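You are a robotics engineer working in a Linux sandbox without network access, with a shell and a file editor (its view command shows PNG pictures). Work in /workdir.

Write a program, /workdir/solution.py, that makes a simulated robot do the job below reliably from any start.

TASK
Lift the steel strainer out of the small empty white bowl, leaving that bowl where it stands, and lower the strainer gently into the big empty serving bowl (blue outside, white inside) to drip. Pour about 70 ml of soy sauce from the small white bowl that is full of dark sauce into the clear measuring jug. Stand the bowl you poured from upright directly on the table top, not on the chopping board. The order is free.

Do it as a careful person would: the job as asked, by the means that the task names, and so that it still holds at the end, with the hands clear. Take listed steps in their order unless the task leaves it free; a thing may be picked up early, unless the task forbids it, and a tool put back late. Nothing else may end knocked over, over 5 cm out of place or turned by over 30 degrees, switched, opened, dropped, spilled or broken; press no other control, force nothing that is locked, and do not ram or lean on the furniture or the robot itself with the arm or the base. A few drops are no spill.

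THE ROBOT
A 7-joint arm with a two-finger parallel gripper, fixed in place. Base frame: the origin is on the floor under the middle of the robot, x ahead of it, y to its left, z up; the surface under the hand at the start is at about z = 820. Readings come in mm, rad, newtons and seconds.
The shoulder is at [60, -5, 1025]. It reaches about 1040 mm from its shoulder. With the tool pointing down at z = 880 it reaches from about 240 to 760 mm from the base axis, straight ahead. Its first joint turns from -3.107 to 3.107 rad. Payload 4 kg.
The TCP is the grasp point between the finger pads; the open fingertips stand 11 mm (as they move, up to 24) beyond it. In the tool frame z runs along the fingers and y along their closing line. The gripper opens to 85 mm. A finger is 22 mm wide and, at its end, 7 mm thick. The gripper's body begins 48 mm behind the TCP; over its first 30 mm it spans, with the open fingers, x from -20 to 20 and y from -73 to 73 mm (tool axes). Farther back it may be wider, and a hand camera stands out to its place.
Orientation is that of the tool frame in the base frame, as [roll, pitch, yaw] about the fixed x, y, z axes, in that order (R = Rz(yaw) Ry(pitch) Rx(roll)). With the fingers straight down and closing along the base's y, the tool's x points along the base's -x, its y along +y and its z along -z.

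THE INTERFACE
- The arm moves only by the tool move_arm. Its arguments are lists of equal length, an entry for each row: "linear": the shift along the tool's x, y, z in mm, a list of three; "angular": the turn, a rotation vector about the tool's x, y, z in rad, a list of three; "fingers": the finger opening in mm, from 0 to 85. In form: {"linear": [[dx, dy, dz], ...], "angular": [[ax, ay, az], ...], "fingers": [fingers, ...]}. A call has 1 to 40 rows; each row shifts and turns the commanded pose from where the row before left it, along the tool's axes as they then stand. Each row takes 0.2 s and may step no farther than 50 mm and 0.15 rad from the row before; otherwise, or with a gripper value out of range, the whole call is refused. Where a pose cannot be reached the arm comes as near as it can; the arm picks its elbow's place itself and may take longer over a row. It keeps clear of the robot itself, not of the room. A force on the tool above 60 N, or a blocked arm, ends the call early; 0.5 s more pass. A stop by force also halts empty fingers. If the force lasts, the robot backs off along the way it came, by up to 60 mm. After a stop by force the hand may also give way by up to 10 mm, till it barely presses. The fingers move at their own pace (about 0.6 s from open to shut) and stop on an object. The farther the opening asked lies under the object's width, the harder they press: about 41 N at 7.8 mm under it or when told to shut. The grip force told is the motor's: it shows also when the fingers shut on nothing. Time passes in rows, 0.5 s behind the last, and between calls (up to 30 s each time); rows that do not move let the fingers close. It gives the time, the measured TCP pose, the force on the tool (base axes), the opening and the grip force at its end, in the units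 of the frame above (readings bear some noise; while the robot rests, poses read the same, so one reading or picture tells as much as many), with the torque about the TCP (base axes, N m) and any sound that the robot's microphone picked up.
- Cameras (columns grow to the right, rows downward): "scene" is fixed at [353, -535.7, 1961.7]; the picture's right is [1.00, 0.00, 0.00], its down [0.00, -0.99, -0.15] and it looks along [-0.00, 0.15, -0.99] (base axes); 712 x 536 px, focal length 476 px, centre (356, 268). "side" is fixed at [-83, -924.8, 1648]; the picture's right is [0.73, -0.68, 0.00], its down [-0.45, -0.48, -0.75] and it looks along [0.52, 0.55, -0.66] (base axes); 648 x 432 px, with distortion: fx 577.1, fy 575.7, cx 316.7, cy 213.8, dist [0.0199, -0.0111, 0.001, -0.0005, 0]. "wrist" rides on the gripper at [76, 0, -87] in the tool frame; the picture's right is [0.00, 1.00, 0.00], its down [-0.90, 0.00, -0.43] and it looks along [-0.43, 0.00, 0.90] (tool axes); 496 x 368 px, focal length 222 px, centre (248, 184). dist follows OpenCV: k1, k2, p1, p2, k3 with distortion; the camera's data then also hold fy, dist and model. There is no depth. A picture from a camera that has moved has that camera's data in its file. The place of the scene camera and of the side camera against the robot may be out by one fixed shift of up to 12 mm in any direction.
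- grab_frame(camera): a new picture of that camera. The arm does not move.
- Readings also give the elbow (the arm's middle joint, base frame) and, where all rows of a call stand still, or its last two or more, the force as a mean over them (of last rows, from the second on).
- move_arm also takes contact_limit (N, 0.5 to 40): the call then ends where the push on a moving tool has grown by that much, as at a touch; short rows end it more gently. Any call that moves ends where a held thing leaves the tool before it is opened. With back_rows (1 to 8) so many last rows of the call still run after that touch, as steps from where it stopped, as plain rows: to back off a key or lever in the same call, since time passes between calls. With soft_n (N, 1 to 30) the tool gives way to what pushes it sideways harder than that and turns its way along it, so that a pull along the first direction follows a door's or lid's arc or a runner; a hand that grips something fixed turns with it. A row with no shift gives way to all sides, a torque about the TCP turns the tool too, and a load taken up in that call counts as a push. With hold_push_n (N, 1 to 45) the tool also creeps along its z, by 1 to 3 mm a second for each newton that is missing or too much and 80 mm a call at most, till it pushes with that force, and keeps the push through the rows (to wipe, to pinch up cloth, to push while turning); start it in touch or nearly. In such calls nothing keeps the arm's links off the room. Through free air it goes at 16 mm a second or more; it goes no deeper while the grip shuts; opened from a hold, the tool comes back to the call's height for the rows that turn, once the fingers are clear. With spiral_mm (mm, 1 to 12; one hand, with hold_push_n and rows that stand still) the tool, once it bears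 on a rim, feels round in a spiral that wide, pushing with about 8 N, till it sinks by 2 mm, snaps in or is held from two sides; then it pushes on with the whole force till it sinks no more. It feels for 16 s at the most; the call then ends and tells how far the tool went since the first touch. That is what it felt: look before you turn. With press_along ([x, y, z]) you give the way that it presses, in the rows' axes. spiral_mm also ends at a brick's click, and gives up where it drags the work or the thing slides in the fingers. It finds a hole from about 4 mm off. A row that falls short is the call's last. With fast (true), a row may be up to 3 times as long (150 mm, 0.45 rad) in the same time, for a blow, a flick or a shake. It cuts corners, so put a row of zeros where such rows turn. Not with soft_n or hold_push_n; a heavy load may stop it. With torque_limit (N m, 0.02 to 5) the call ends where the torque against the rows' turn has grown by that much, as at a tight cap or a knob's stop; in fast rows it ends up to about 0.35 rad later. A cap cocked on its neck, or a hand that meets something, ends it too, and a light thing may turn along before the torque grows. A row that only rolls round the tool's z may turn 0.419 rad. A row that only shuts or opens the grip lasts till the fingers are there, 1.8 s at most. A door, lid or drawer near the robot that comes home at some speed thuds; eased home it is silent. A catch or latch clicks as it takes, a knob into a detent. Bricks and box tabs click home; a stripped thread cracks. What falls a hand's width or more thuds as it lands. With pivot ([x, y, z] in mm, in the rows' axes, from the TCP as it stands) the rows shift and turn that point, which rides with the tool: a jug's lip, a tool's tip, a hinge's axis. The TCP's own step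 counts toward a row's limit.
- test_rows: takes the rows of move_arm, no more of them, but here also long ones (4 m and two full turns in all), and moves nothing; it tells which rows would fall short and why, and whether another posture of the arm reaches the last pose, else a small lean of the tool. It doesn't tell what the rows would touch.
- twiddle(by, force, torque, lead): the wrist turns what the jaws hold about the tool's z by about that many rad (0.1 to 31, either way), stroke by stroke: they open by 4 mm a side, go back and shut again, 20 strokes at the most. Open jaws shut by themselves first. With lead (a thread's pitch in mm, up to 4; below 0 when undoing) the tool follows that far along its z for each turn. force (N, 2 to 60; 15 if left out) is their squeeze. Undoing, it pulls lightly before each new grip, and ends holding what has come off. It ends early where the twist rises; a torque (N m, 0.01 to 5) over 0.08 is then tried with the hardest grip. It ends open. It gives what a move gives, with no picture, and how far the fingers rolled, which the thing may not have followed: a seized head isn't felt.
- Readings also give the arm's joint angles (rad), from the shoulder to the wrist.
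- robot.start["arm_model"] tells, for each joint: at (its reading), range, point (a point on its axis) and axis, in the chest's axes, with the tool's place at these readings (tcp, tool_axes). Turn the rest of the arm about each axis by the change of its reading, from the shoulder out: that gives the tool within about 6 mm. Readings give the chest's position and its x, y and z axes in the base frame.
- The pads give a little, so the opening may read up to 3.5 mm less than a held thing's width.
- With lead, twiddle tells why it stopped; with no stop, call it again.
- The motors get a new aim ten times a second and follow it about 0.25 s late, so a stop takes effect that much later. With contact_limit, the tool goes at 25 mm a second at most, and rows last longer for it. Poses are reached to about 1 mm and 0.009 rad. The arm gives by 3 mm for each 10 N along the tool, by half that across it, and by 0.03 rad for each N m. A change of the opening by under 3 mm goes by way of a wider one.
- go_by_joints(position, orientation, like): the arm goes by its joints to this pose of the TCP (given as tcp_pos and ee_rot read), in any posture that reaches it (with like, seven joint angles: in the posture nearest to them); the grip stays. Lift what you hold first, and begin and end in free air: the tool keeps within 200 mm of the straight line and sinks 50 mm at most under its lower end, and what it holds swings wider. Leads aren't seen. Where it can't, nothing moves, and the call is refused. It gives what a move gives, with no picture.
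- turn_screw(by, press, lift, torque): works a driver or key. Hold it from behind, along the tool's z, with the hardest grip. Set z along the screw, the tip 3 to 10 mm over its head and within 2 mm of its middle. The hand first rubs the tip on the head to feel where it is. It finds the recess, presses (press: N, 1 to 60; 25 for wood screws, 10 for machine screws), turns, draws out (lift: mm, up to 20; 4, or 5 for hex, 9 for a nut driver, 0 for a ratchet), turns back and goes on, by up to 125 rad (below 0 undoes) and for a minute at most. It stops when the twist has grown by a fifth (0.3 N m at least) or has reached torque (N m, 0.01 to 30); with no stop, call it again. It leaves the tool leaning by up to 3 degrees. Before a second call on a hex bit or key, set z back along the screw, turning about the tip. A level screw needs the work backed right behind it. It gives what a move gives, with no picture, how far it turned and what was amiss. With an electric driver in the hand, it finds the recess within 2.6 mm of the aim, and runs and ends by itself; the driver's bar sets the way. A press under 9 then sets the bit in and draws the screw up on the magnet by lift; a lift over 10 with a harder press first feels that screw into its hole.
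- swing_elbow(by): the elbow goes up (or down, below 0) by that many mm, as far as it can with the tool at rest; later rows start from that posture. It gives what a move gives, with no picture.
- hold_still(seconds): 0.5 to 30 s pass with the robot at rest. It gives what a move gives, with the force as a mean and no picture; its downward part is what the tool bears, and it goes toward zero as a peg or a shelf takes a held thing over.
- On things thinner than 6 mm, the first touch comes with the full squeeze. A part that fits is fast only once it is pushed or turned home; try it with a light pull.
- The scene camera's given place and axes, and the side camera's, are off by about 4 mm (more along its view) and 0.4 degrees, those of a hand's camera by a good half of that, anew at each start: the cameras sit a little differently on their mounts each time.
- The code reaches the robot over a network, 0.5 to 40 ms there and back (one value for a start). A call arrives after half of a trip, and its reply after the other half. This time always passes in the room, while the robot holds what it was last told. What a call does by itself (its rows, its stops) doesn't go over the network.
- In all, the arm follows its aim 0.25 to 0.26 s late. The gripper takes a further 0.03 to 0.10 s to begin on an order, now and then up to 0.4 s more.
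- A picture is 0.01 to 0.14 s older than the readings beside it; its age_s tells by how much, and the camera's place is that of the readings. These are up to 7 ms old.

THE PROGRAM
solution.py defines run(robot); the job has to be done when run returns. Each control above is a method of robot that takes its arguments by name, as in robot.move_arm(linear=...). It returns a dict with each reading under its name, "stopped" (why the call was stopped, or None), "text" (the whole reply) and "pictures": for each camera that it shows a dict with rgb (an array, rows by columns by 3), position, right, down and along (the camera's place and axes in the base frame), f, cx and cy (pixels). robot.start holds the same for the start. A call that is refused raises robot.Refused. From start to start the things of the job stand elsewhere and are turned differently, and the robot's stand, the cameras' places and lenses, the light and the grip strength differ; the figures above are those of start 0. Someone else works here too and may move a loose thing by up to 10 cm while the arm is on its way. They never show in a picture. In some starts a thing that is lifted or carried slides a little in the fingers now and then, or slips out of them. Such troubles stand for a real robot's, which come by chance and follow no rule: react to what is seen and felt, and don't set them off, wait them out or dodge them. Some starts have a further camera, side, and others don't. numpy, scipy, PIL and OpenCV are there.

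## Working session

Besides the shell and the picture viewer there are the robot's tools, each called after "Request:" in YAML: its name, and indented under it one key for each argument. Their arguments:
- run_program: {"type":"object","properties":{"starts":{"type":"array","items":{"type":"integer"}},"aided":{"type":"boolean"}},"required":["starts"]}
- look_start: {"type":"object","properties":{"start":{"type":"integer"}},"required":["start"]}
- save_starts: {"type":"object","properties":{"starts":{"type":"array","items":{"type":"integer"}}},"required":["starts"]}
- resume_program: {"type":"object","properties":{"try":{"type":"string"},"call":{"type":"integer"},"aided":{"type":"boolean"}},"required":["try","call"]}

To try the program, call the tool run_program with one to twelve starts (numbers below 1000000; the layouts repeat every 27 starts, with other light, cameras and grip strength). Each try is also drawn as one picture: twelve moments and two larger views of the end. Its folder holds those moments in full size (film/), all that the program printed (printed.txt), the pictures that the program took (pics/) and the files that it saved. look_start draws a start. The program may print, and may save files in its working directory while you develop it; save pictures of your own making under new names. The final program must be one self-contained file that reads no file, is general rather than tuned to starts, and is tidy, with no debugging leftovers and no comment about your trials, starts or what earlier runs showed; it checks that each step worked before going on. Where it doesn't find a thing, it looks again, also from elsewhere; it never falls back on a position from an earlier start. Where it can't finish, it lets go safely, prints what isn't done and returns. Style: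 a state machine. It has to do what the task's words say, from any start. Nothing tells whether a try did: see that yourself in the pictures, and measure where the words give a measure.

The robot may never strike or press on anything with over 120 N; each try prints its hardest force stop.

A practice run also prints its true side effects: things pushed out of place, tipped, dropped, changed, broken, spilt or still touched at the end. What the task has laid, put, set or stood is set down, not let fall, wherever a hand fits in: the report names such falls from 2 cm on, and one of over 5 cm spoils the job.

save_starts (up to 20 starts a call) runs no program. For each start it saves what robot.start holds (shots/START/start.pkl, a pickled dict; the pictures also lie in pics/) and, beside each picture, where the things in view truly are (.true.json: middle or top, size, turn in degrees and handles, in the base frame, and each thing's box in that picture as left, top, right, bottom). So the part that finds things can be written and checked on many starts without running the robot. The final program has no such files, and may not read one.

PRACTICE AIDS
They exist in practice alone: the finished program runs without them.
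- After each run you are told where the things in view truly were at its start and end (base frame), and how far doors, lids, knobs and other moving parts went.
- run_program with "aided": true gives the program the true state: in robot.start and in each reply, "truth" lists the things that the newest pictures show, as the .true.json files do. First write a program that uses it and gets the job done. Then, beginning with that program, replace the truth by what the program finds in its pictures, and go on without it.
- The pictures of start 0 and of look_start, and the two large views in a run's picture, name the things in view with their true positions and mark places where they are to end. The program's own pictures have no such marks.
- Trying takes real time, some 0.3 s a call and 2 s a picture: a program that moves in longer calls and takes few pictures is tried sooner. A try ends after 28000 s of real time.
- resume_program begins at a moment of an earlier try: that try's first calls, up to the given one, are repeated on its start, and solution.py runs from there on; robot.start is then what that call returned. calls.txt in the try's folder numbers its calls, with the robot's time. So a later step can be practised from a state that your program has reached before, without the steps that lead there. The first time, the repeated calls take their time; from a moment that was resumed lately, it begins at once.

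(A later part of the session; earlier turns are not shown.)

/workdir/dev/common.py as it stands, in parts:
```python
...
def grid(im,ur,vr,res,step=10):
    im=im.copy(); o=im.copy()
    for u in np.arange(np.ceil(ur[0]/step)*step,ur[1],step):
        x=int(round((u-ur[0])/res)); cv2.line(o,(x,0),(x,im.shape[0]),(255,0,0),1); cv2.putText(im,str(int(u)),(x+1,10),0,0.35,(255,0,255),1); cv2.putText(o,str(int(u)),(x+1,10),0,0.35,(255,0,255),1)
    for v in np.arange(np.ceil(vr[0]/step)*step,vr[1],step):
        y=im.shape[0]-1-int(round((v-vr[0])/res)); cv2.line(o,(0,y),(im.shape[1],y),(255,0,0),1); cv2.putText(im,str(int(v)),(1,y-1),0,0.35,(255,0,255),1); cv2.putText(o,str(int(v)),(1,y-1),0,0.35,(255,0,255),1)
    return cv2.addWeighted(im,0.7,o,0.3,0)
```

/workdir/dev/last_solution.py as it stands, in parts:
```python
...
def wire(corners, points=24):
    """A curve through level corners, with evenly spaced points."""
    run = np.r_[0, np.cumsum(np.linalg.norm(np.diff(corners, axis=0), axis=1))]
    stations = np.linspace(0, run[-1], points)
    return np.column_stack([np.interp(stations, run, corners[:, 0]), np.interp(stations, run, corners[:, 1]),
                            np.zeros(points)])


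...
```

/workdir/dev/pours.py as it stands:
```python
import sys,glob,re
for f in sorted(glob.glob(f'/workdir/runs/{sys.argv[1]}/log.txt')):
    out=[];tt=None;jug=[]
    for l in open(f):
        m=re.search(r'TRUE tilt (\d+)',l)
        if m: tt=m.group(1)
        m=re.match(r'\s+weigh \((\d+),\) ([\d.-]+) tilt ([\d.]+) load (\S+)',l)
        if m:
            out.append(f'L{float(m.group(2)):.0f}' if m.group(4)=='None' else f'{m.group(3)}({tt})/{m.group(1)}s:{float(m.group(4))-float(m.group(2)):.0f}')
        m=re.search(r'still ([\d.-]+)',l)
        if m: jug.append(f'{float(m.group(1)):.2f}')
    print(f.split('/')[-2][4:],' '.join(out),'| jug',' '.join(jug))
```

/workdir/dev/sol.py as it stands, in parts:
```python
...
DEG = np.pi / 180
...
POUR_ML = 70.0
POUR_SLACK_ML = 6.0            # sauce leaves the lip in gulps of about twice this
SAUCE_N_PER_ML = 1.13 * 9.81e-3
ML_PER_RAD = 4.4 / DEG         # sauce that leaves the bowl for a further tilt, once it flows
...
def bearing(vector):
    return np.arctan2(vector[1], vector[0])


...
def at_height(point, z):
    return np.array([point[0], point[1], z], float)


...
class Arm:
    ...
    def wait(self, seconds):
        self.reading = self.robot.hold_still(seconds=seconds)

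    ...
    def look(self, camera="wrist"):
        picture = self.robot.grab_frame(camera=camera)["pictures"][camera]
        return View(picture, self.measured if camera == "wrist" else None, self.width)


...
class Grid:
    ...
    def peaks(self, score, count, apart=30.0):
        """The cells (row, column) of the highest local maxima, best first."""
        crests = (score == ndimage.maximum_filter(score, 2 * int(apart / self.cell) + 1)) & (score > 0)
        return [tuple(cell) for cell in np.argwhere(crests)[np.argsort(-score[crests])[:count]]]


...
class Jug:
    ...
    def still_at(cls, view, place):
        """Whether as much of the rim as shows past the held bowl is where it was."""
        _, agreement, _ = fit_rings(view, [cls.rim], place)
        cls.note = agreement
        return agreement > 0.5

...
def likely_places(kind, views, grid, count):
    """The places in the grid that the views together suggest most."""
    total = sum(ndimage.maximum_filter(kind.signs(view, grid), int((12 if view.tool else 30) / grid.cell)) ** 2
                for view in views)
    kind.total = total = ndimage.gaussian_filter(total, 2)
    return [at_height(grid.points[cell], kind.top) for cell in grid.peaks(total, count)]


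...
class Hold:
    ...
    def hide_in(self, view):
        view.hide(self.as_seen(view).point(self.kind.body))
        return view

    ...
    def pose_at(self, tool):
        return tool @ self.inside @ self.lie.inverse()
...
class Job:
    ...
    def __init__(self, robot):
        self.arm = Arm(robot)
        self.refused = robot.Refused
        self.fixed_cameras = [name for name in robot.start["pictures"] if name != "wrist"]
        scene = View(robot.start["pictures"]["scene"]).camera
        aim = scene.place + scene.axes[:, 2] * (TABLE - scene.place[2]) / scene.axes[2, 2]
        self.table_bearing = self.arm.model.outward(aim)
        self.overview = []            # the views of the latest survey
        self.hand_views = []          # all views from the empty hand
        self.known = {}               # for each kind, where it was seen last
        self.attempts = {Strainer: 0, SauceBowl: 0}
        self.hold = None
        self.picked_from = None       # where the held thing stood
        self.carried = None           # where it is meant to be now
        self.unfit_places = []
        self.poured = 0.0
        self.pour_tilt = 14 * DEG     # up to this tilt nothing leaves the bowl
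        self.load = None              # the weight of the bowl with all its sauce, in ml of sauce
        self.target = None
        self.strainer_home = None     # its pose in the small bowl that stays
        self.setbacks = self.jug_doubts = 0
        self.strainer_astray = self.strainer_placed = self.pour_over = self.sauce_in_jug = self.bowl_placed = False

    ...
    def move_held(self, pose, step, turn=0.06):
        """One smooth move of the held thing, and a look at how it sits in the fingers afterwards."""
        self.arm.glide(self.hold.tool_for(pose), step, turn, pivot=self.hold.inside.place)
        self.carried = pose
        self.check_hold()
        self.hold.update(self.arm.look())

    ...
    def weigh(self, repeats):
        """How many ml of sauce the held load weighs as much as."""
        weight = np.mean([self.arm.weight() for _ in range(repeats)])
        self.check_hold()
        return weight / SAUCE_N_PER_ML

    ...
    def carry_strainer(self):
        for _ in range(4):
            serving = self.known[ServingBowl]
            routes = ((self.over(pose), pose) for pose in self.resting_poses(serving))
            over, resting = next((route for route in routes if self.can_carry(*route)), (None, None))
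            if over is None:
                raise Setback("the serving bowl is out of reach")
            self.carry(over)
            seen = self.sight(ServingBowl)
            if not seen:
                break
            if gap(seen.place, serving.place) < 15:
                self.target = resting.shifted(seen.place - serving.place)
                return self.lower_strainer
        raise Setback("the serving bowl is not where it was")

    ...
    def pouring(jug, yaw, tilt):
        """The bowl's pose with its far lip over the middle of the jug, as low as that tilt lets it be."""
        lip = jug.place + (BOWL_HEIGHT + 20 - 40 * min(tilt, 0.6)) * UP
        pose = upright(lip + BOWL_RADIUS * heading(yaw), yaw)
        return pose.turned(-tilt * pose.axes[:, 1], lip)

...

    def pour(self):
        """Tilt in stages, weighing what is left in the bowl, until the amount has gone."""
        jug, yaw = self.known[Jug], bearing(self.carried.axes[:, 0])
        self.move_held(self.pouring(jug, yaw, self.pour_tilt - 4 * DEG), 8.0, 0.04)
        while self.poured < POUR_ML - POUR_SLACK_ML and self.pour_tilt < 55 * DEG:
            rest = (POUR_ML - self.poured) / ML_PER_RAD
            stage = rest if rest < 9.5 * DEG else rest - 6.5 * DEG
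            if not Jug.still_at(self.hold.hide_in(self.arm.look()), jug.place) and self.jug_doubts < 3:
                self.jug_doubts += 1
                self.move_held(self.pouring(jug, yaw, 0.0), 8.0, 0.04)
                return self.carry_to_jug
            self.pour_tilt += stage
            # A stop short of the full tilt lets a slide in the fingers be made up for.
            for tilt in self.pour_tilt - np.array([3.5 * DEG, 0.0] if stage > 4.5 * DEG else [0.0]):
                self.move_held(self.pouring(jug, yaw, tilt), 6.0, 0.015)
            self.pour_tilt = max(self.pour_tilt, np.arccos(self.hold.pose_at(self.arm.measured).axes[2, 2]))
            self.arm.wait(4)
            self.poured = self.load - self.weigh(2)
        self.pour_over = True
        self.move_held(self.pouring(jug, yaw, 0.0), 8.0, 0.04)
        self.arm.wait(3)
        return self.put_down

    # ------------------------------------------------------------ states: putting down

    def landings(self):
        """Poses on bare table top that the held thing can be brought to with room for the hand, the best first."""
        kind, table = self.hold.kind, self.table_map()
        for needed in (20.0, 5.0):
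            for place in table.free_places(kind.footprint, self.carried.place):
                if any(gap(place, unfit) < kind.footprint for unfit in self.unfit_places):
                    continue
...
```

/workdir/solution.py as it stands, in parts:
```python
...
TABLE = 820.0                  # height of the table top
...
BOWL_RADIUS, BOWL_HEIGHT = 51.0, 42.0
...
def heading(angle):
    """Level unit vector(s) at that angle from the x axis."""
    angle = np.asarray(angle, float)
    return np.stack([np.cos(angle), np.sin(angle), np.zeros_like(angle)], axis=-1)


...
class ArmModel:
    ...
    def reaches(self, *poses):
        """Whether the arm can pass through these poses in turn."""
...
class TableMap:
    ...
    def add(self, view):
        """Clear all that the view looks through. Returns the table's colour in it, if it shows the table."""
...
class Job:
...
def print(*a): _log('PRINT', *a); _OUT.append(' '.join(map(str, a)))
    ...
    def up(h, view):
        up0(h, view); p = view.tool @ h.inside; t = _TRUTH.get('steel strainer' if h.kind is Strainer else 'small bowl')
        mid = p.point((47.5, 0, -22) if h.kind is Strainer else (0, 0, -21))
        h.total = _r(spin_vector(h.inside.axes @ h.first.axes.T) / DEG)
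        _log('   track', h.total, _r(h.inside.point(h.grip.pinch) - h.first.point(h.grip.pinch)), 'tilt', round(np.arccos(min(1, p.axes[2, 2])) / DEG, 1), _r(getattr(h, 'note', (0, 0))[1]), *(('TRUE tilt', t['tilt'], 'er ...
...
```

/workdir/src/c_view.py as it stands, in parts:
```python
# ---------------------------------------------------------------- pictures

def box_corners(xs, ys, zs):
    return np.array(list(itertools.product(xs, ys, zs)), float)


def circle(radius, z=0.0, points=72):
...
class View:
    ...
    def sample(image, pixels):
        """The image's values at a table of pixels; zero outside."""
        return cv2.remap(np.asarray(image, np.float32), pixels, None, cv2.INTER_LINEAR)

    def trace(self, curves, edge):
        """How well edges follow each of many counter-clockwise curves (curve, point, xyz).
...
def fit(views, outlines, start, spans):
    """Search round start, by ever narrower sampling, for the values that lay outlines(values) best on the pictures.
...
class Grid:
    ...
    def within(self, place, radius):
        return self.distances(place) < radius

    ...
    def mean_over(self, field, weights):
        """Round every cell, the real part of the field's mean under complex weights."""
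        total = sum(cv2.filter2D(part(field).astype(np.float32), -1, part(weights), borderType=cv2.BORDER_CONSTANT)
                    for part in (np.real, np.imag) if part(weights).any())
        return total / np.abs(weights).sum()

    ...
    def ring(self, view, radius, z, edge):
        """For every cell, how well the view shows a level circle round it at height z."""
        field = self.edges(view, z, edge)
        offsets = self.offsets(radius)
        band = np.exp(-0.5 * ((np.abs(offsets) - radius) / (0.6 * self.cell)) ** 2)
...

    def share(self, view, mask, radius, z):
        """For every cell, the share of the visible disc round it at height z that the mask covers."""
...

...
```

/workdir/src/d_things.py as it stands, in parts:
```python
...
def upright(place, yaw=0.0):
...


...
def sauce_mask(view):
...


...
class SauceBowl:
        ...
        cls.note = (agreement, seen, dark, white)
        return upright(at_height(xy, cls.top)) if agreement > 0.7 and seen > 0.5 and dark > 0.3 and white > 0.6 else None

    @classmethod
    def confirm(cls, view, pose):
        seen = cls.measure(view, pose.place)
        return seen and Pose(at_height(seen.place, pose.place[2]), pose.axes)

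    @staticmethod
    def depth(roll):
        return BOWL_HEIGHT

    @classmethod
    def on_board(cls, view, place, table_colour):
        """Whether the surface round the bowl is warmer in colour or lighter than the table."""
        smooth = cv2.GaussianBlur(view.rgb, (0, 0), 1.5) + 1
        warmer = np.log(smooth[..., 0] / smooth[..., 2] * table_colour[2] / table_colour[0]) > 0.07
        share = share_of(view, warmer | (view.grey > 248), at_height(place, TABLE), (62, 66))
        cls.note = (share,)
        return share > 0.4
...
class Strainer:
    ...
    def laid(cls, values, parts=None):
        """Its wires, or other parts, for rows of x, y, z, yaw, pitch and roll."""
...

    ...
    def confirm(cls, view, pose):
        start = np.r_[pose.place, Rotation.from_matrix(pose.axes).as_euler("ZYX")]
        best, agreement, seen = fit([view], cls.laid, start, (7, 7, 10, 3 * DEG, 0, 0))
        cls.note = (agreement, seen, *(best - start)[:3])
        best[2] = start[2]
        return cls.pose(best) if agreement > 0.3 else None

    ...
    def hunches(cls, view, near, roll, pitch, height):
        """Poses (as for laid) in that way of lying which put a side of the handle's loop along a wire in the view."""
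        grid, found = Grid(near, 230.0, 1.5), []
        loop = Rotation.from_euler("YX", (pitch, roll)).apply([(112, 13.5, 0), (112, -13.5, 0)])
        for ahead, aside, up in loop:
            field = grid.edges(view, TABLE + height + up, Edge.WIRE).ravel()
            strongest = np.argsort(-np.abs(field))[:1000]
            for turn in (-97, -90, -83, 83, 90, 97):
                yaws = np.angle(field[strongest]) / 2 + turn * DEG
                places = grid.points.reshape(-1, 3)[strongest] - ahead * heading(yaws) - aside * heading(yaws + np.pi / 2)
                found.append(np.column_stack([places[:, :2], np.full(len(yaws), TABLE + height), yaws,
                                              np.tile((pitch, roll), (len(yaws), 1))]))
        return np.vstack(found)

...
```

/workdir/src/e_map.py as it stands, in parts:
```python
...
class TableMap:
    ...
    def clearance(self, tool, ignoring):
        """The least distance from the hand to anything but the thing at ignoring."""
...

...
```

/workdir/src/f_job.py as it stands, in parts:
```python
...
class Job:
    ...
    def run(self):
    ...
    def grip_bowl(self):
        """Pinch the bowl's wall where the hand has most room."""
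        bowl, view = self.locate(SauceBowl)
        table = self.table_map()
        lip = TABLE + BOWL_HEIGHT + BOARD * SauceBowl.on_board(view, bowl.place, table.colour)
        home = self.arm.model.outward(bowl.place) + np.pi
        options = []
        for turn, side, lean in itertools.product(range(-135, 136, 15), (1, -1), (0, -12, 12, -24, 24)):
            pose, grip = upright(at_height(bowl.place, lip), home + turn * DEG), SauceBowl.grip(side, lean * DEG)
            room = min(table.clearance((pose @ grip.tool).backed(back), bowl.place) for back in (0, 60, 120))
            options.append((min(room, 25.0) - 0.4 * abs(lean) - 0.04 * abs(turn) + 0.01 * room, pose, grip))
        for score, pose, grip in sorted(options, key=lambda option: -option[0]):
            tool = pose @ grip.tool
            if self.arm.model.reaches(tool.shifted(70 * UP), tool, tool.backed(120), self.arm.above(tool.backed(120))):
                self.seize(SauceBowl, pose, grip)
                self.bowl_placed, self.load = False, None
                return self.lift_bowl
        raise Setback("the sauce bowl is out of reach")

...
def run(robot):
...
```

```bash
cd /workdir; python3 dev/pours.py '029*'; for r in 029_start141 029_start137 023_start141 023_start148; do echo == $r; grep -B8 -A7 "STATE lift_bowl" runs/$r/log.txt | grep -v "pic\|STATE" | cut -c1-135; done
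```

```text
start137 L191 23.4(21)/60s:15 29.4(31)/60s:65 | jug 0.86 0.81
start141 L122 23.5(24)/60s:-3 33.7(34)/60s:8 41.5(42)/60s:25 45.2(46)/60s:29 54.6(55)/60s:41 61.4(63)/60s:47 | jug 0.85 0.77 0.70 0.76 0.73 0.68
start147 L193 23.6(24)/60s:42 29.9(29)/60s:59 32.5(32)/60s:77 | jug 0.65 0.61 0.71
start149 L193 23.4(21)/60s:22 27.8(26)/60s:46 33.3(31)/60s:68 | jug 0.74 0.85 0.87
start150 L195 23.4(23)/60s:38 30.6(30)/60s:60 33.1(33)/60s:73 | jug 0.83 0.68 0.70
start151 L196 23.4(25)/60s:43 29.6(31)/60s:70 | jug 0.91 0.96
start152 L194 23.4(21)/60s:28 26.4(24)/60s:44 32.4(30)/60s:65 | jug 0.89 0.83 0.86
start153 L194 23.4(23)/60s:24 27.3(26)/60s:47 32.8(33)/60s:80 | jug 0.94 0.95 0.94
start154 L192 23.4(22)/60s:31 32.3(31)/60s:68 | jug 0.92 0.80
start155 L196 23.4(23)/60s:37 31.0(31)/60s:74 | jug 0.93 0.77
start156 L195 23.4(24)/60s:31 32.4(34)/60s:75 | jug 0.96 0.92
start157 L192 23.4(23)/60s:35 31.5(31)/60s:65 | jug 0.93 0.81
== 029_start141
   measure sauce bowl [673.94, -565.45] -> ([668.02, -570.1], np.float64(0.0)) [0.99, 0.88, 1.0, 0.98]
  move 140.5 [634.7, -533.9, 866.7] F [-0.3, -0.2, -0.9] w 29.4   [-0.9, 1.12, 0.01, 0.68, -0.46, 1.06, -1.45]
  move 141.4 [634.7, -534.0, 867.2] F [0.06, 0.02, 0.06] w 16.1   [-0.9, 1.12, 0.01, 0.68, -0.46, 1.06, -1.45]
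  move 142.7 [634.7, -534.0, 867.2] F [0.05, -0.17, 0.14] w 12.5   [-0.9, 1.12, 0.01, 0.68, -0.46, 1.06, -1.45]
  move 143.9 [634.7, -533.9, 867.1] F [-0.28, 0.25, -0.07] w 9.1   [-0.9, 1.12, 0.01, 0.68, -0.46, 1.06, -1.45]
  move 144.8 [634.5, -533.7, 866.6] F [0.01, 0.46, -0.26] w 5.7   [-0.9, 1.12, 0.01, 0.68, -0.46, 1.07, -1.45]
   hold [4.11, -2.59, -7.38] 0.58
  move 146.6 [634.0, -532.6, 877.2] F [0.1, 0.0, -1.3] w 5.7   [-0.9, 1.1, 0.01, 0.67, -0.46, 1.09, -1.46]
   track [2.76, -1.81, -1.23] [2.27, 0.0, 5.1] tilt 3.4 0.88 TRUE tilt 2 err [ 5.  0. -6.]
  move 149.4 [633.9, -533.7, 943.3] F [-0.2, -0.2, 0.6] w 0.2 stopped in row 11: the held thing left the tool; the commanded pose is no
PRINT lift_bowl: a move ended early (stopped in row 11: the held thing left the tool; the commanded pose is now the measured one)
  move 152.0 [575.0, -478.8, 1099.6] F [-0.6, -0.2, -1.1] w 0.2   [-0.89, 0.83, 0.06, 0.52, -0.41, 1.53, -1.64]
--
   measure sauce bowl [665.79, -559.8] -> ([662.53, -564.62], np.float64(0.0)) [0.99, 0.86, 0.92, 0.97]
  move 208.6 [619.1, -540.7, 872.4] F [-0.4, 0.3, -0.7] w 29.9   [-0.8, 1.14, 0.02, 0.52, -0.11, 1.22, -1.23]
  move 209.5 [619.0, -540.8, 872.4] F [-0.07, 0.15, -0.04] w 17.3   [-0.8, 1.14, 0.02, 0.52, -0.11, 1.22, -1.23]
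  move 210.8 [619.0, -540.8, 872.4] F [0.32, -0.22, 0.13] w 12.5   [-0.8, 1.14, 0.02, 0.52, -0.11, 1.22, -1.23]
  move 211.5 [619.0, -540.8, 872.4] F [-0.17, 0.11, -0.26] w 9.9   [-0.8, 1.14, 0.02, 0.52, -0.11, 1.22, -1.23]
  move 212.4 [619.1, -540.8, 872.7] F [0.31, 0.17, 0.29] w 5.0   [-0.8, 1.14, 0.02, 0.52, -0.11, 1.21, -1.23]
   hold [3.78, -0.58, 1.2] 0.96
  move 214.2 [618.1, -541.7, 882.5] F [0.3, -0.2, -1.1] w 5.0   [-0.8, 1.14, 0.02, 0.48, -0.11, 1.25, -1.23]
   track [-1.66, -0.68, -0.0] [0.0, 0.0, -2.45] tilt 1.9 0.96 TRUE tilt 1 err [-1.  1.  5.]
  move 216.8 [619.4, -540.5, 939.4] F [0.9, -1.1, 0.3] w 0.0 stopped in row 10: the held thing left the tool; the commanded pose is now
PRINT lift_bowl: a move ended early (stopped in row 10: the held thing left the tool; the commanded pose is now the measured one)
  move 219.6 [607.5, -534.1, 982.1] F [-0.1, 0.1, -1.4] w 0.0   [-0.8, 1.04, 0.03, 0.4, -0.11, 1.41, -1.24]
--
   measure sauce bowl [661.92, -561.42] -> ([658.74, -566.52], np.float64(0.0)) [0.99, 0.86, 0.92, 0.94]
  move 277.5 [615.0, -542.0, 873.2] F [-0.3, 0.2, -0.3] w 30.3   [-0.81, 1.13, 0.03, 0.54, -0.12, 1.2, -1.21]
  move 278.4 [615.0, -542.0, 873.3] F [-0.04, 0.0, 0.05] w 17.0   [-0.8, 1.13, 0.03, 0.54, -0.12, 1.2, -1.22]
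  move 279.1 [615.0, -542.0, 873.4] F [0.18, 0.02, -0.16] w 12.7   [-0.8, 1.13, 0.03, 0.54, -0.12, 1.2, -1.22]
  move 280.3 [615.0, -542.0, 873.4] F [-0.36, 0.12, -0.18] w 10.0   [-0.8, 1.13, 0.03, 0.54, -0.12, 1.2, -1.22]
  move 281.2 [615.1, -542.0, 873.7] F [0.1, -0.14, 0.22] w 5.4   [-0.8, 1.13, 0.03, 0.55, -0.12, 1.2, -1.22]
   hold [3.23, -1.43, 3.29] 0.97
  move 283.2 [614.8, -542.8, 882.5] F [0.3, -0.3, -0.6] w 5.4   [-0.8, 1.13, 0.03, 0.51, -0.12, 1.24, -1.23]
   track [0.0, 0.0, 0.0] [0.0, 0.0, 0.0] tilt 0.1 0.94 TRUE tilt 1 err [-1.  0.  6.]
  move 285.8 [615.4, -542.1, 942.9] F [-0.4, 0.0, -0.9] w 5.4   [-0.8, 1.14, 0.04, 0.3, -0.13, 1.44, -1.25]
   track [0.0, 0.0, 0.0] [0.0, 0.0, 0.0] tilt 0.1 0.89 TRUE tilt 1 err [-0.  0.  6.]
  move 289.1 [570.8, -501.5, 1076.9] F [-0.1, -0.8, -0.7] w 5.4   [-0.81, 0.92, 0.04, 0.35, -0.13, 1.61, -1.25]
== 029_start137
   measure sauce bowl [610.15, -655.23] -> ([610.69, -656.28], np.float64(0.0)) [1.0, 0.83, 1.0, 1.0]
  move 145.0 [560.1, -655.8, 867.2] F [0.2, 0.1, 0.4] w 29.8   [-0.93, 1.09, 0.02, 0.74, -0.08, 0.82, -0.48]
  move 145.9 [560.0, -655.8, 867.6] F [0.08, 0.09, 0.03] w 16.8   [-0.93, 1.09, 0.02, 0.74, -0.08, 0.82, -0.48]
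  move 147.2 [560.0, -655.8, 867.6] F [0.02, 0.06, 0.28] w 12.8   [-0.93, 1.09, 0.02, 0.74, -0.08, 0.82, -0.48]
  move 148.4 [560.0, -655.8, 867.6] F [0.26, 0.22, -0.17] w 8.9   [-0.93, 1.09, 0.02, 0.74, -0.08, 0.82, -0.48]
  move 149.6 [559.8, -655.9, 867.2] F [-0.25, 0.02, 0.04] w 5.8   [-0.93, 1.09, 0.02, 0.73, -0.08, 0.83, -0.48]
   hold [-3.35, 0.9, 1.16] 0.99
  move 151.4 [559.3, -655.9, 877.8] F [-0.5, 0.2, -2.9] w 5.8   [-0.93, 1.08, 0.02, 0.72, -0.08, 0.85, -0.48]
   track [0.0, 0.0, 0.0] [0.0, 0.0, 0.0] tilt 0.3 0.99 TRUE tilt 1 err [ 1. -4. -1.]
  move 154.0 [559.4, -656.2, 933.5] F [-0.1, 0.0, -0.2] w 0.0 stopped in row 10: the held thing left the tool; the commanded pose is no
PRINT lift_bowl: a move ended early (stopped in row 10: the held thing left the tool; the commanded pose is now the measured one)
  move 156.7 [545.3, -640.5, 972.6] F [-0.6, 0.3, 0.7] w 0.0   [-0.93, 0.95, 0.03, 0.7, -0.08, 1.0, -0.48]
--
   measure sauce bowl [610.3, -653.03] -> ([610.56, -654.47], np.float64(0.0)) [0.98, 0.84, 1.0, 1.0]
  move 215.5 [560.0, -653.8, 866.3] F [-0.4, 0.2, -0.1] w 30.0   [-0.93, 1.08, 0.02, 0.75, -0.09, 0.81, -0.48]
  move 216.4 [559.8, -653.8, 867.6] F [0.0, -0.13, 0.17] w 16.7   [-0.93, 1.08, 0.02, 0.75, -0.09, 0.81, -0.48]
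  move 217.7 [559.9, -653.7, 866.4] F [-0.19, -0.04, -0.02] w 12.7   [-0.93, 1.08, 0.02, 0.75, -0.09, 0.81, -0.48]
  move 218.9 [559.9, -653.8, 866.5] F [0.04, -0.01, -0.31] w 10.0   [-0.93, 1.08, 0.02, 0.75, -0.09, 0.81, -0.48]
  move 219.9 [559.6, -653.8, 866.4] F [-0.19, 0.03, 0.27] w 5.5   [-0.93, 1.09, 0.02, 0.75, -0.09, 0.81, -0.48]
   hold [-3.34, 0.46, 0.8] 0.96
  move 221.7 [560.2, -653.9, 876.5] F [0.6, 0.0, -2.3] w 5.5   [-0.93, 1.08, 0.03, 0.73, -0.08, 0.84, -0.48]
   track [0.0, 0.0, 0.0] [0.0, 0.0, 0.0] tilt 0.2 0.97 TRUE tilt 1 err [ 1. -4. -2.]
  move 224.4 [560.5, -653.2, 937.6] F [-0.3, -0.6, -1.5] w 5.5   [-0.92, 1.04, 0.04, 0.62, -0.08, 0.99, -0.49]
   track [0.0, 0.0, 0.0] [0.0, 0.0, 0.0] tilt 0.2 0.97 TRUE tilt 1 err [ 1. -4. -2.]
  move 227.7 [534.1, -623.0, 1075.1] F [0.4, 0.2, -2.3] w 5.5   [-0.93, 0.89, 0.04, 0.5, -0.09, 1.26, -0.5]
== 023_start141
   measure sauce bowl [673.72, -565.31] -> ([667.97, -570.06], np.float64(0.0)) [0.99, 0.88, 1.0, 0.99]
  move 141.8 [633.8, -532.4, 870.1] F [0.0, 0.4, -0.2] w 29.7   [-0.9, 1.11, -0.01, 0.68, -0.44, 1.07, -1.46]
  move 142.8 [633.8, -532.4, 870.1] F [-0.15, 0.18, -0.32] w 16.4   [-0.9, 1.11, -0.01, 0.69, -0.44, 1.07, -1.46]
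  move 144.0 [633.8, -532.4, 870.1] F [-0.05, 0.1, 0.09] w 12.5   [-0.9, 1.11, -0.01, 0.69, -0.44, 1.07, -1.46]
  move 144.7 [633.8, -532.4, 870.1] F [-0.06, 0.01, 0.02] w 9.1   [-0.9, 1.11, -0.01, 0.69, -0.44, 1.07, -1.46]
  move 145.6 [634.1, -532.3, 870.6] F [0.7, -0.19, 0.55] w 5.5   [-0.9, 1.11, -0.01, 0.69, -0.44, 1.07, -1.46]
   hold [1.31, -2.84, -2.62] 0.56
  move 147.4 [633.2, -532.2, 879.8] F [0.0, 0.8, -2.1] w 5.5   [-0.9, 1.1, -0.01, 0.68, -0.44, 1.09, -1.47]
   track [-1.67, 0.21, -0.0] [0.0, 0.0, -2.12] tilt 1.7 0.53 TRUE tilt 2 err [ 1.  1. -0.]
  move 149.4 [634.3, -532.6, 915.6] F [-0.2, 0.6, -0.1] w 0.0 stopped in row 7: the held thing left the tool; the commanded pose is now
PRINT lift_bowl: a move ended early (stopped in row 7: the held thing left the tool; the commanded pose is now the measured one)
  move 152.1 [612.1, -532.3, 955.0] F [-0.3, -1.0, 0.9] w 0.0   [-0.93, 0.99, -0.0, 0.68, -0.44, 1.18, -1.48]
--
   measure sauce bowl [672.12, -572.87] -> ([670.87, -574.87], np.float64(0.0)) [1.0, 0.83, 1.0, 1.0]
  move 207.9 [622.9, -593.4, 871.0] F [0.2, -1.3, -0.2] w 30.1   [-0.89, 1.1, -0.01, 0.7, -0.25, 0.9, -0.07]
  move 208.8 [622.8, -593.3, 871.0] F [0.03, 0.06, 0.01] w 16.5   [-0.89, 1.1, -0.01, 0.7, -0.25, 0.89, -0.08]
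  move 210.1 [622.8, -593.3, 871.1] F [-0.12, 0.02, 0.06] w 12.8   [-0.89, 1.1, -0.01, 0.7, -0.25, 0.89, -0.08]
  move 210.8 [622.8, -593.3, 871.1] F [0.07, 0.11, -0.03] w 10.3   [-0.89, 1.1, -0.01, 0.7, -0.25, 0.89, -0.08]
  move 211.7 [622.6, -593.6, 871.1] F [-0.19, -0.32, -0.08] w 5.6   [-0.89, 1.1, -0.0, 0.7, -0.25, 0.9, -0.08]
   hold [0.66, -1.53, -4.16] 0.99
  move 213.4 [623.6, -593.1, 881.7] F [-0.5, -0.9, -3.2] w 5.6   [-0.88, 1.09, 0.0, 0.68, -0.24, 0.92, -0.09]
   track [0.0, 0.0, 0.0] [0.0, 0.0, 0.0] tilt 0.3 0.99 TRUE tilt 0 err [ 2. -3. -0.]
  move 216.0 [623.1, -592.9, 941.9] F [0.0, 0.0, -1.5] w 5.6   [-0.88, 1.06, 0.01, 0.56, -0.23, 1.07, -0.12]
   track [0.0, 0.0, 0.0] [0.0, 0.0, 0.0] tilt 0.3 0.95 TRUE tilt 1 err [ 2. -3. -0.]
  move 219.2 [594.5, -565.1, 1078.8] F [0.4, -0.4, -2.2] w 5.6   [-0.89, 0.92, 0.02, 0.42, -0.22, 1.35, -0.18]
== 023_start148
   measure sauce bowl [540.22, -568.99] -> ([537.47, -570.24], np.float64(0.0)) [0.94, 0.86, 1.0, 1.0]
  move 142.6 [503.8, -530.7, 874.9] F [0.0, 0.1, 0.0] w 30.3   [-0.86, 0.86, 0.04, 1.13, -0.04, 0.87, -1.53]
  move 143.5 [503.8, -530.6, 874.9] F [0.0, 0.05, 0.31] w 17.6   [-0.85, 0.86, 0.05, 1.13, -0.04, 0.87, -1.54]
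  move 144.4 [503.8, -530.6, 874.9] F [-0.02, -0.07, -0.17] w 13.6   [-0.85, 0.86, 0.05, 1.13, -0.04, 0.87, -1.54]
  move 145.4 [503.9, -530.7, 875.0] F [0.24, -0.42, 0.15] w 9.0   [-0.85, 0.86, 0.05, 1.13, -0.04, 0.87, -1.54]
  move 146.3 [504.0, -530.5, 875.2] F [0.0, 0.52, 0.39] w 5.6   [-0.85, 0.86, 0.05, 1.13, -0.04, 0.87, -1.54]
   hold [2.84, 1.09, -2.84] 0.97
  move 148.1 [503.3, -531.0, 885.2] F [-0.3, -0.2, -1.7] w 5.6   [-0.85, 0.85, 0.05, 1.11, -0.04, 0.9, -1.54]
   track [0.0, 0.0, 0.0] [0.0, 0.0, 0.0] tilt 0.2 0.99 TRUE tilt 1 err [ 0. -0.  0.]
  move 150.6 [503.4, -530.6, 940.1] F [0.4, 0.1, 0.1] w 0.0 stopped in row 10: the held thing left the tool; the commanded pose is now 
PRINT lift_bowl: a move ended early (stopped in row 10: the held thing left the tool; the commanded pose is now the measured one)
  move 152.9 [503.8, -530.8, 1100.4] F [0.3, 0.5, 0.1] w 0.0   [-0.86, 0.8, 0.06, 0.52, -0.04, 1.55, -1.56]
--
   measure sauce bowl [538.68, -570.33] -> ([536.43, -571.58], np.float64(0.0)) [0.92, 0.85, 1.0, 1.0]
  move 211.1 [503.2, -533.1, 876.6] F [0.0, -0.4, -0.6] w 30.0   [-0.87, 0.86, 0.03, 1.12, -0.03, 0.88, -1.54]
  move 212.0 [503.4, -532.8, 875.4] F [-0.11, -0.1, -0.09] w 16.8   [-0.87, 0.86, 0.03, 1.12, -0.03, 0.88, -1.54]
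  move 212.7 [503.3, -533.1, 876.7] F [0.09, -0.05, -0.06] w 12.7   [-0.87, 0.86, 0.03, 1.12, -0.03, 0.88, -1.54]
  move 213.9 [503.5, -533.2, 875.8] F [-0.13, 0.07, 0.07] w 8.9   [-0.87, 0.86, 0.03, 1.12, -0.03, 0.88, -1.54]
  move 214.9 [503.6, -533.2, 876.1] F [0.13, 0.07, 0.59] w 5.5   [-0.86, 0.86, 0.03, 1.12, -0.03, 0.88, -1.54]
   hold [1.53, 1.09, -0.22] 0.96
  move 216.6 [502.9, -533.1, 886.2] F [0.4, -1.0, -2.3] w 5.5   [-0.87, 0.85, 0.03, 1.1, -0.04, 0.91, -1.54]
   track [0.0, 0.0, 0.0] [0.0, 0.0, 0.0] tilt 0.1 0.94 TRUE tilt 1 err [-0. -0.  1.]
  move 219.2 [503.5, -533.4, 945.3] F [0.1, -0.4, -2.2] w 5.3   [-0.86, 0.8, 0.04, 1.0, -0.04, 1.06, -1.54]
   track [-2.92, -0.21, -0.0] [0.0, 0.0, 1.75] tilt 3.0 0.98 TRUE tilt 3 err [ 0. -0.  1.]
  move 222.3 [501.8, -531.3, 1080.0] F [-0.1, 0.6, -1.9] w 5.3   [-0.87, 0.73, 0.03, 0.74, -0.02, 1.36, -1.55]
```

View /workdir/runs/029_start141/film.png

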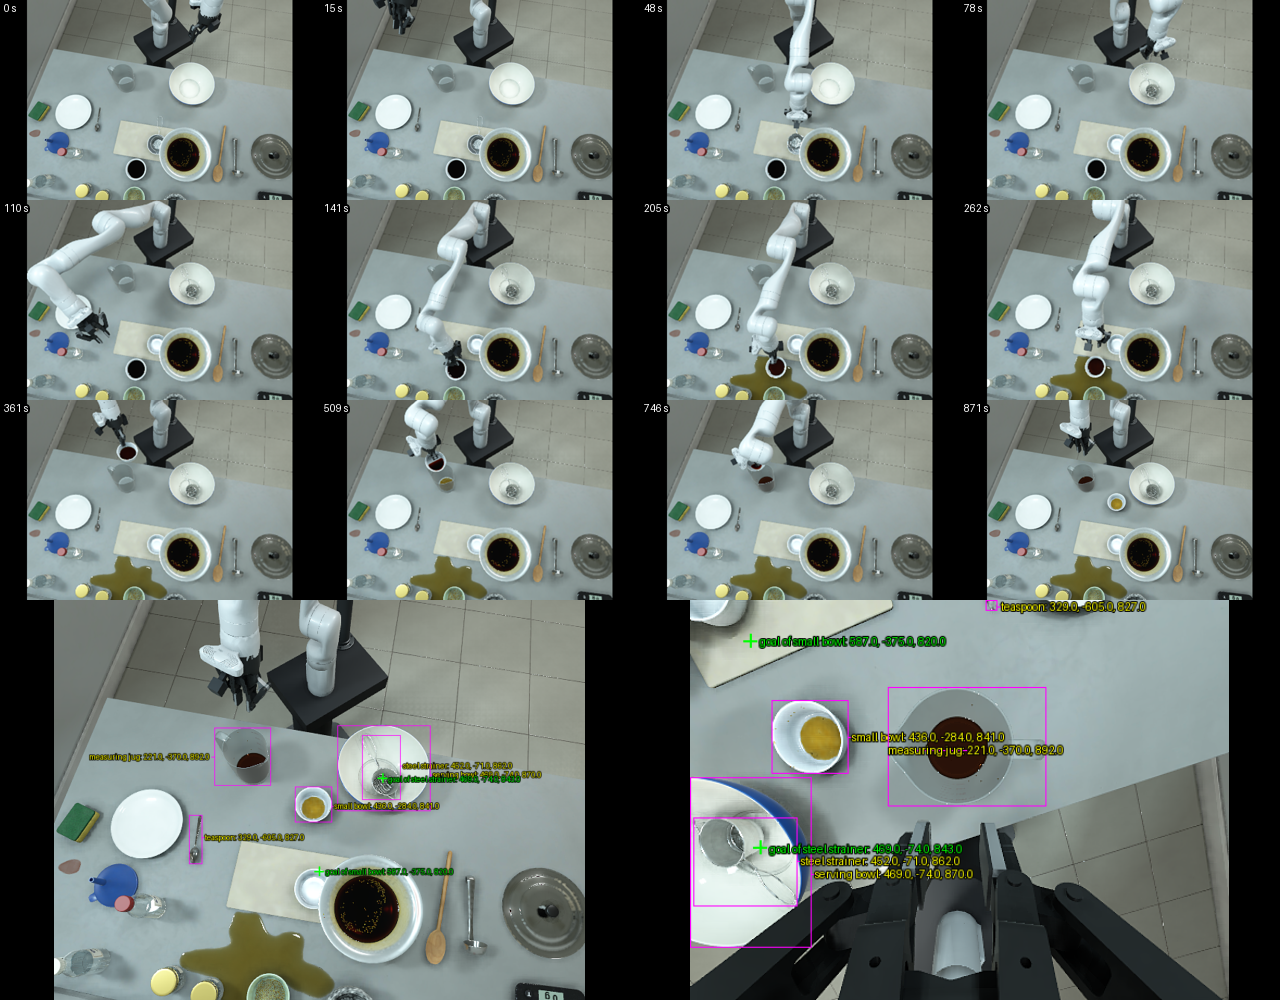

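```bash
cd /workdir; python3 - <<'E'
def sub(path, old, new, count=1):
    s = open(path).read()
    assert s.count(old) >= 1, (path, old)
    open(path, 'w').write(s.replace(old, new, count))
sub('src/a_head.py', "POUR_SLACK_ML = 6.0            # sauce leaves the lip in gulps of about twice this\n", "GULP_ML = 10.0                 # sauce leaves the lip in gulps of about this much\n")
s = open('src/f_job.py').read()
a = s.index("    def pour(self)"); b = s.index("    # ------------------------------------------------------------ states: putting down")
s = s[:a] + '''    def pour(self):
        """Tilt in ever smaller stages, weighing what is left in the bowl, until the amount has gone."""
        jug, yaw = self.known[Jug], bearing(self.carried.axes[:, 0])
        enough = POUR_ML - GULP_ML / 2
        self.move_held(self.pouring(jug, yaw, self.pour_tilt - 4 * DEG), 8.0, 0.04)
        while self.poured < enough and self.pour_tilt < 55 * DEG:
            if not Jug.still_at(self.hold.hide_in(self.arm.look()), jug.place) and self.jug_doubts < 3:
                self.jug_doubts += 1
                self.move_held(self.pouring(jug, yaw, 0.0), 8.0, 0.04)
                return self.carry_to_jug
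            rest = (enough - self.poured) / ML_PER_RAD
            stage = max(rest, 1.2 * DEG) if rest < 8.5 * DEG else rest - 5.5 * DEG
            self.pour_tilt += stage
            if stage > 4.5 * DEG:       # a stop short of the full tilt lets a slide in the fingers be made up for
                self.move_held(self.pouring(jug, yaw, self.pour_tilt - 3.5 * DEG), 6.0, 0.015)
            self.move_held(self.pouring(jug, yaw, self.pour_tilt), 6.0, 0.015)
            self.pour_tilt = max(self.pour_tilt, np.arccos(self.hold.pose_at(self.arm.measured).axes[2, 2]))
            self.arm.wait(4)
            self.poured = self.load - self.weigh(2)
        self.pour_over = True
        self.move_held(self.pouring(jug, yaw, 0.0), 8.0, 0.04)
        self.arm.wait(3)
        return self.put_down

''' + s[b:]
s = s.replace("        self.target = None\n", "        self.resting = None           # the strainer's pose to be in the serving bowl\n").replace("self.target", "self.resting")
s = s.replace("        self.unfit_places = []\n        self.poured = 0.0\n", "        self.unfit_places = []        # where putting down has been tried in vain\n        self.poured = 0.0             # in ml\n")
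open('src/f_job.py', 'w').write(s)
sub('src/d_things.py', "    kind.total = total = ndimage.gaussian_filter(total, 2)\n    return [at_height(grid.points[cell], kind.top) for cell in grid.peaks(total, count)]",
    "    return [at_height(grid.points[cell], kind.top) for cell in grid.peaks(ndimage.gaussian_filter(total, 2), count)]")
E
cat > dev/build.sh <<'E'
cd /workdir; cat src/[a-z]_*.py > dev/sol.py
if [ "$1" = final ]; then grep -v '\.note = \|Strainer\.rough = ' dev/sol.py > solution.py; else cat dev/sol.py dev/hooks.py > solution.py; fi
python3 -m py_compile solution.py
E
sh dev/build.sh final; grep -n "note\|rough" solution.py; awk 'length>120{print FILENAME": "FNR": "length}' solution.py; wc solution.py; python3 -m pyflakes solution.py
```

```text
169:        """Whether the arm can pass through these poses in turn."""
511:    closing: tuple      # the openings through which they shut
513:    release: tuple      # the openings through which they let go
652:    """A curve through the corners, with evenly spaced points."""
767:        rough = grid.share(view, 1 - plain_mask(view), BASKET_FOOT_RADIUS, TABLE + 35)
768:        return rough[grid.within(serving_bowl, 70.0)].max() > 0.8
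895:        """Clear all that the view looks through. Returns the table's colour in it, if it shows the table."""
1360:        """Poses on bare table top that the held thing can be brought to with room for the hand, the best first."""
solution.py: 335: 121
solution.py: 491: 121
solution.py: 579: 126
solution.py: 622: 121
solution.py: 647: 123
solution.py: 654: 121
solution.py: 734: 122
solution.py: 742: 125
solution.py: 864: 121
solution.py: 914: 127
solution.py: 1155: 122
solution.py: 1178: 121
solution.py: 1370: 122
 1421  7695 69249 solution.py
python3.13: No module named pyflakes
```

```bash
cd /workdir; awk 'length>120{print FILENAME":"FNR": "$0}' src/*.py; python3 - <<'E'
import re,ast
s=open('solution.py').read(); t=ast.parse(s)
names=set()
for n in ast.walk(t):
    if isinstance(n,(ast.FunctionDef,ast.ClassDef)): names.add(n.name)
    if isinstance(n,ast.Name) and isinstance(n.ctx,ast.Store): names.add(n.id)
    if isinstance(n,ast.Attribute) and isinstance(n.ctx,ast.Store): names.add(n.attr)
    if isinstance(n,ast.arg): names.add(n.arg)
loads=set()
for n in ast.walk(t):
    if isinstance(n,ast.Name) and isinstance(n.ctx,ast.Load): loads.add(n.id)
    if isinstance(n,ast.Attribute) and isinstance(n.ctx,ast.Load): loads.add(n.attr)
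print(sorted(names-loads))
for f in ast.walk(t):
    if isinstance(f,ast.FunctionDef):
        st={n.id for n in ast.walk(f) if isinstance(n,ast.Name) and isinstance(n.ctx,ast.Store)}|{a.arg for a in f.args.args}
        ld={n.id for n in ast.walk(f) if isinstance(n,ast.Name) and isinstance(n.ctx,ast.Load)}
        u=st-ld-{'_','self','cls'}
        if u: print(f.name,u)
E
```

```text
src/c_view.py:25:         """Per pixel, the direction of such an edge as a complex number that fades out in the grain, and its contrast."""
src/c_view.py:181:         covered, seen = (self.mean_over(view.sample(image, pixels), disc) for image in (mask * view.usable, view.usable))
src/d_things.py:82:         empty, wet = (np.mean([grid.ring(view, *ring) for ring in rings], axis=0) for rings in (cls.empty_foot, cls.wet_foot))
src/d_things.py:128:         return upright(at_height(xy, cls.top)) if agreement > 0.7 and seen > 0.5 and dark > 0.3 and white > 0.6 else None
src/d_things.py:154:         play = np.array([(*(10 * DEG * normal), 0, 0, 0), (*(10 * DEG * tangent), 0, 0, 0), (0, 0, 0, *(7 * up_the_wall))])
src/d_things.py:161:     return np.column_stack([np.interp(np.linspace(0, run[-1], points), run, values) for values in np.transpose(corners)])
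src/d_things.py:243:                 places = grid.points.reshape(-1, 3)[strongest] - ahead * heading(yaws) - aside * heading(yaws + np.pi / 2)
src/d_things.py:251:         handle, basket = (np.mean([view.trace(*outline)[0] for view in views for outline in cls.laid(values, parts)], axis=0)
src/e_map.py:10:     return cv2.morphologyEx(plain.astype(np.uint8), cv2.MORPH_OPEN, cv2.getStructuringElement(cv2.MORPH_ELLIPSE, (7, 7)))
src/e_map.py:60:         others = ~self.grid.within(ignoring, BOWL_RADIUS + 15) & self.grid.within(tool.place, 280.0) & (self.tops > TABLE + 15)
src/f_job.py:229:                                (self.sauce_in_jug, f"the pour is not as asked: about {self.poured:.0f} ml left the bowl"),
src/f_job.py:252:         """Once it has left the hand, it may lie any way up. Each round of looks centres on the last one's best guess."""
src/f_job.py:445:                     if (all(table.clearance(tool, place) > needed for tool in tools) and self.arm.model.reaches(tools[-1])
['_', '__init__', '__matmul__']
depth {'roll'}
confirm {'seen'}
grip_bowl {'score'}
```

```bash
cd /workdir; python3 - <<'E'
def sub(path, old, new, count=1):
    s = open(path).read()
    assert s.count(old) >= 1, (path, old)
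    open(path, 'w').write(s.replace(old, new, count))
c,d,e,f='src/c_view.py','src/d_things.py','src/e_map.py','src/f_job.py'
sub(c,'"""Per pixel, the direction of such an edge as a complex number that fades out in the grain, and its contrast."""','"""Per pixel, such an edge\'s direction as a complex number that fades out in the grain, and its contrast."""')
sub(c,"""        covered, seen = (self.mean_over(view.sample(image, pixels), disc) for image in (mask * view.usable, view.usable))
        return covered / np.maximum(seen, 0.2)
""","""        covered = self.mean_over(view.sample(mask * view.usable, pixels), disc)
        return covered / np.maximum(self.mean_over(view.sample(view.usable, pixels), disc), 0.2)
""")
sub(c,"cv2.getStructuringElement(cv2.MORPH_ELLIPSE, (7, 7))","PATCH")
sub(c,"# ---------------------------------------------------------------- pictures\n\n","# ---------------------------------------------------------------- pictures\n\nPATCH = cv2.getStructuringElement(cv2.MORPH_ELLIPSE, (7, 7))     # what is narrower counts as a line\n\n\n")
sub(e,"cv2.getStructuringElement(cv2.MORPH_ELLIPSE, (7, 7))","PATCH")
sub(d,"""        empty, wet = (np.mean([grid.ring(view, *ring) for ring in rings], axis=0) for rings in (cls.empty_foot, cls.wet_foot))
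        wet *= grid.share(view, sauce_mask(view), 35.0, TABLE + 8)
""","""        empty = np.mean([grid.ring(view, *ring) for ring in cls.empty_foot], axis=0)
        wet = grid.ring(view, *cls.wet_foot[0]) * grid.share(view, sauce_mask(view), 35.0, TABLE + 8)
""")
sub(d,"""        return upright(at_height(xy, cls.top)) if agreement > 0.7 and seen > 0.5 and dark > 0.3 and white > 0.6 else None
""","""        found = agreement > 0.7 and seen > 0.5 and dark > 0.3 and white > 0.6
        return upright(at_height(xy, cls.top)) if found else None
""")
sub(d,"""        play = np.array([(*(10 * DEG * normal), 0, 0, 0), (*(10 * DEG * tangent), 0, 0, 0), (0, 0, 0, *(7 * up_the_wall))])
""","""        play = np.zeros((3, 6))
        play[0, :3], play[1, :3], play[2, 3:] = 10 * DEG * normal, 10 * DEG * tangent, 7 * up_the_wall
""")
sub(d,"""    return np.column_stack([np.interp(np.linspace(0, run[-1], points), run, values) for values in np.transpose(corners)])
""","""    stations = np.linspace(0, run[-1], points)
    return np.column_stack([np.interp(stations, run, values) for values in np.transpose(corners)])
""")
sub(d,"""                places = grid.points.reshape(-1, 3)[strongest] - ahead * heading(yaws) - aside * heading(yaws + np.pi / 2)
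""","""                places = on_wire - ahead * heading(yaws) - aside * heading(yaws + np.pi / 2)
""")
sub(d,"""            for turn in (-97, -90, -83, 83, 90, 97):
""","""            on_wire = grid.points.reshape(-1, 3)[strongest]
            for turn in (-97, -90, -83, 83, 90, 97):
""")
sub(d,"""        handle, basket = (np.mean([view.trace(*outline)[0] for view in views for outline in cls.laid(values, parts)], axis=0)
                          for parts in (cls.handle_sketch, cls.basket_sketch))
        return np.sqrt(np.maximum(handle, 0) * np.maximum(basket, 0))
""","""        def showing(parts):
            outlines = cls.laid(values, parts)
            return np.mean([view.trace(*outline)[0] for view in views for outline in outlines], axis=0).clip(0)

        return np.sqrt(showing(cls.handle_sketch) * showing(cls.basket_sketch))
""")
sub(d,"""        best, agreement, seen = fit([view], cls.laid, start, (7, 7, 10, 3 * DEG, 0, 0))
        cls.note = (agreement, seen, *(best - start)[:3])
""","""        best, agreement, _ = fit([view], cls.laid, start, (7, 7, 10, 3 * DEG, 0, 0))
        cls.note = (agreement, *(best - start)[:3])
""")
sub(d,"""    @staticmethod
    def depth(roll):
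        return BOWL_HEIGHT
""","""    @staticmethod
    def depth(_roll):
        return BOWL_HEIGHT
""")
sub(e,"""        others = ~self.grid.within(ignoring, BOWL_RADIUS + 15) & self.grid.within(tool.place, 280.0) & (self.tops > TABLE + 15)
""","""        others = (self.tops > TABLE + 15) & self.grid.within(tool.place, 280.0)
        others &= ~self.grid.within(ignoring, BOWL_RADIUS + 15)
""")
sub(f,"""f"the pour is not as asked: about {self.poured:.0f} ml left the bowl"),""","""f"the pour is not as asked ({self.poured:.0f} ml left the bowl)"),""")
sub(f,'''"""Once it has left the hand, it may lie any way up. Each round of looks centres on the last one's best guess."""''','''"""Once it has left the hand, it may lie any way up. Each round of looks centres on the last one's guess."""''')
sub(f,"""                    if (all(table.clearance(tool, place) > needed for tool in tools) and self.arm.model.reaches(tools[-1])
                            and self.can_carry""","""                    if (all(table.clearance(tool, place) > needed and self.arm.model.reaches(tool) for tool in tools)
                            and self.can_carry""")
sub(f,"for score, pose, grip in sorted(options","for _, pose, grip in sorted(options")
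E
sh dev/build.sh final; awk 'length>120{print FILENAME":"FNR": "$0}' solution.py; cp solution.py dev/final_v1.py
```

```text
(no output)
```

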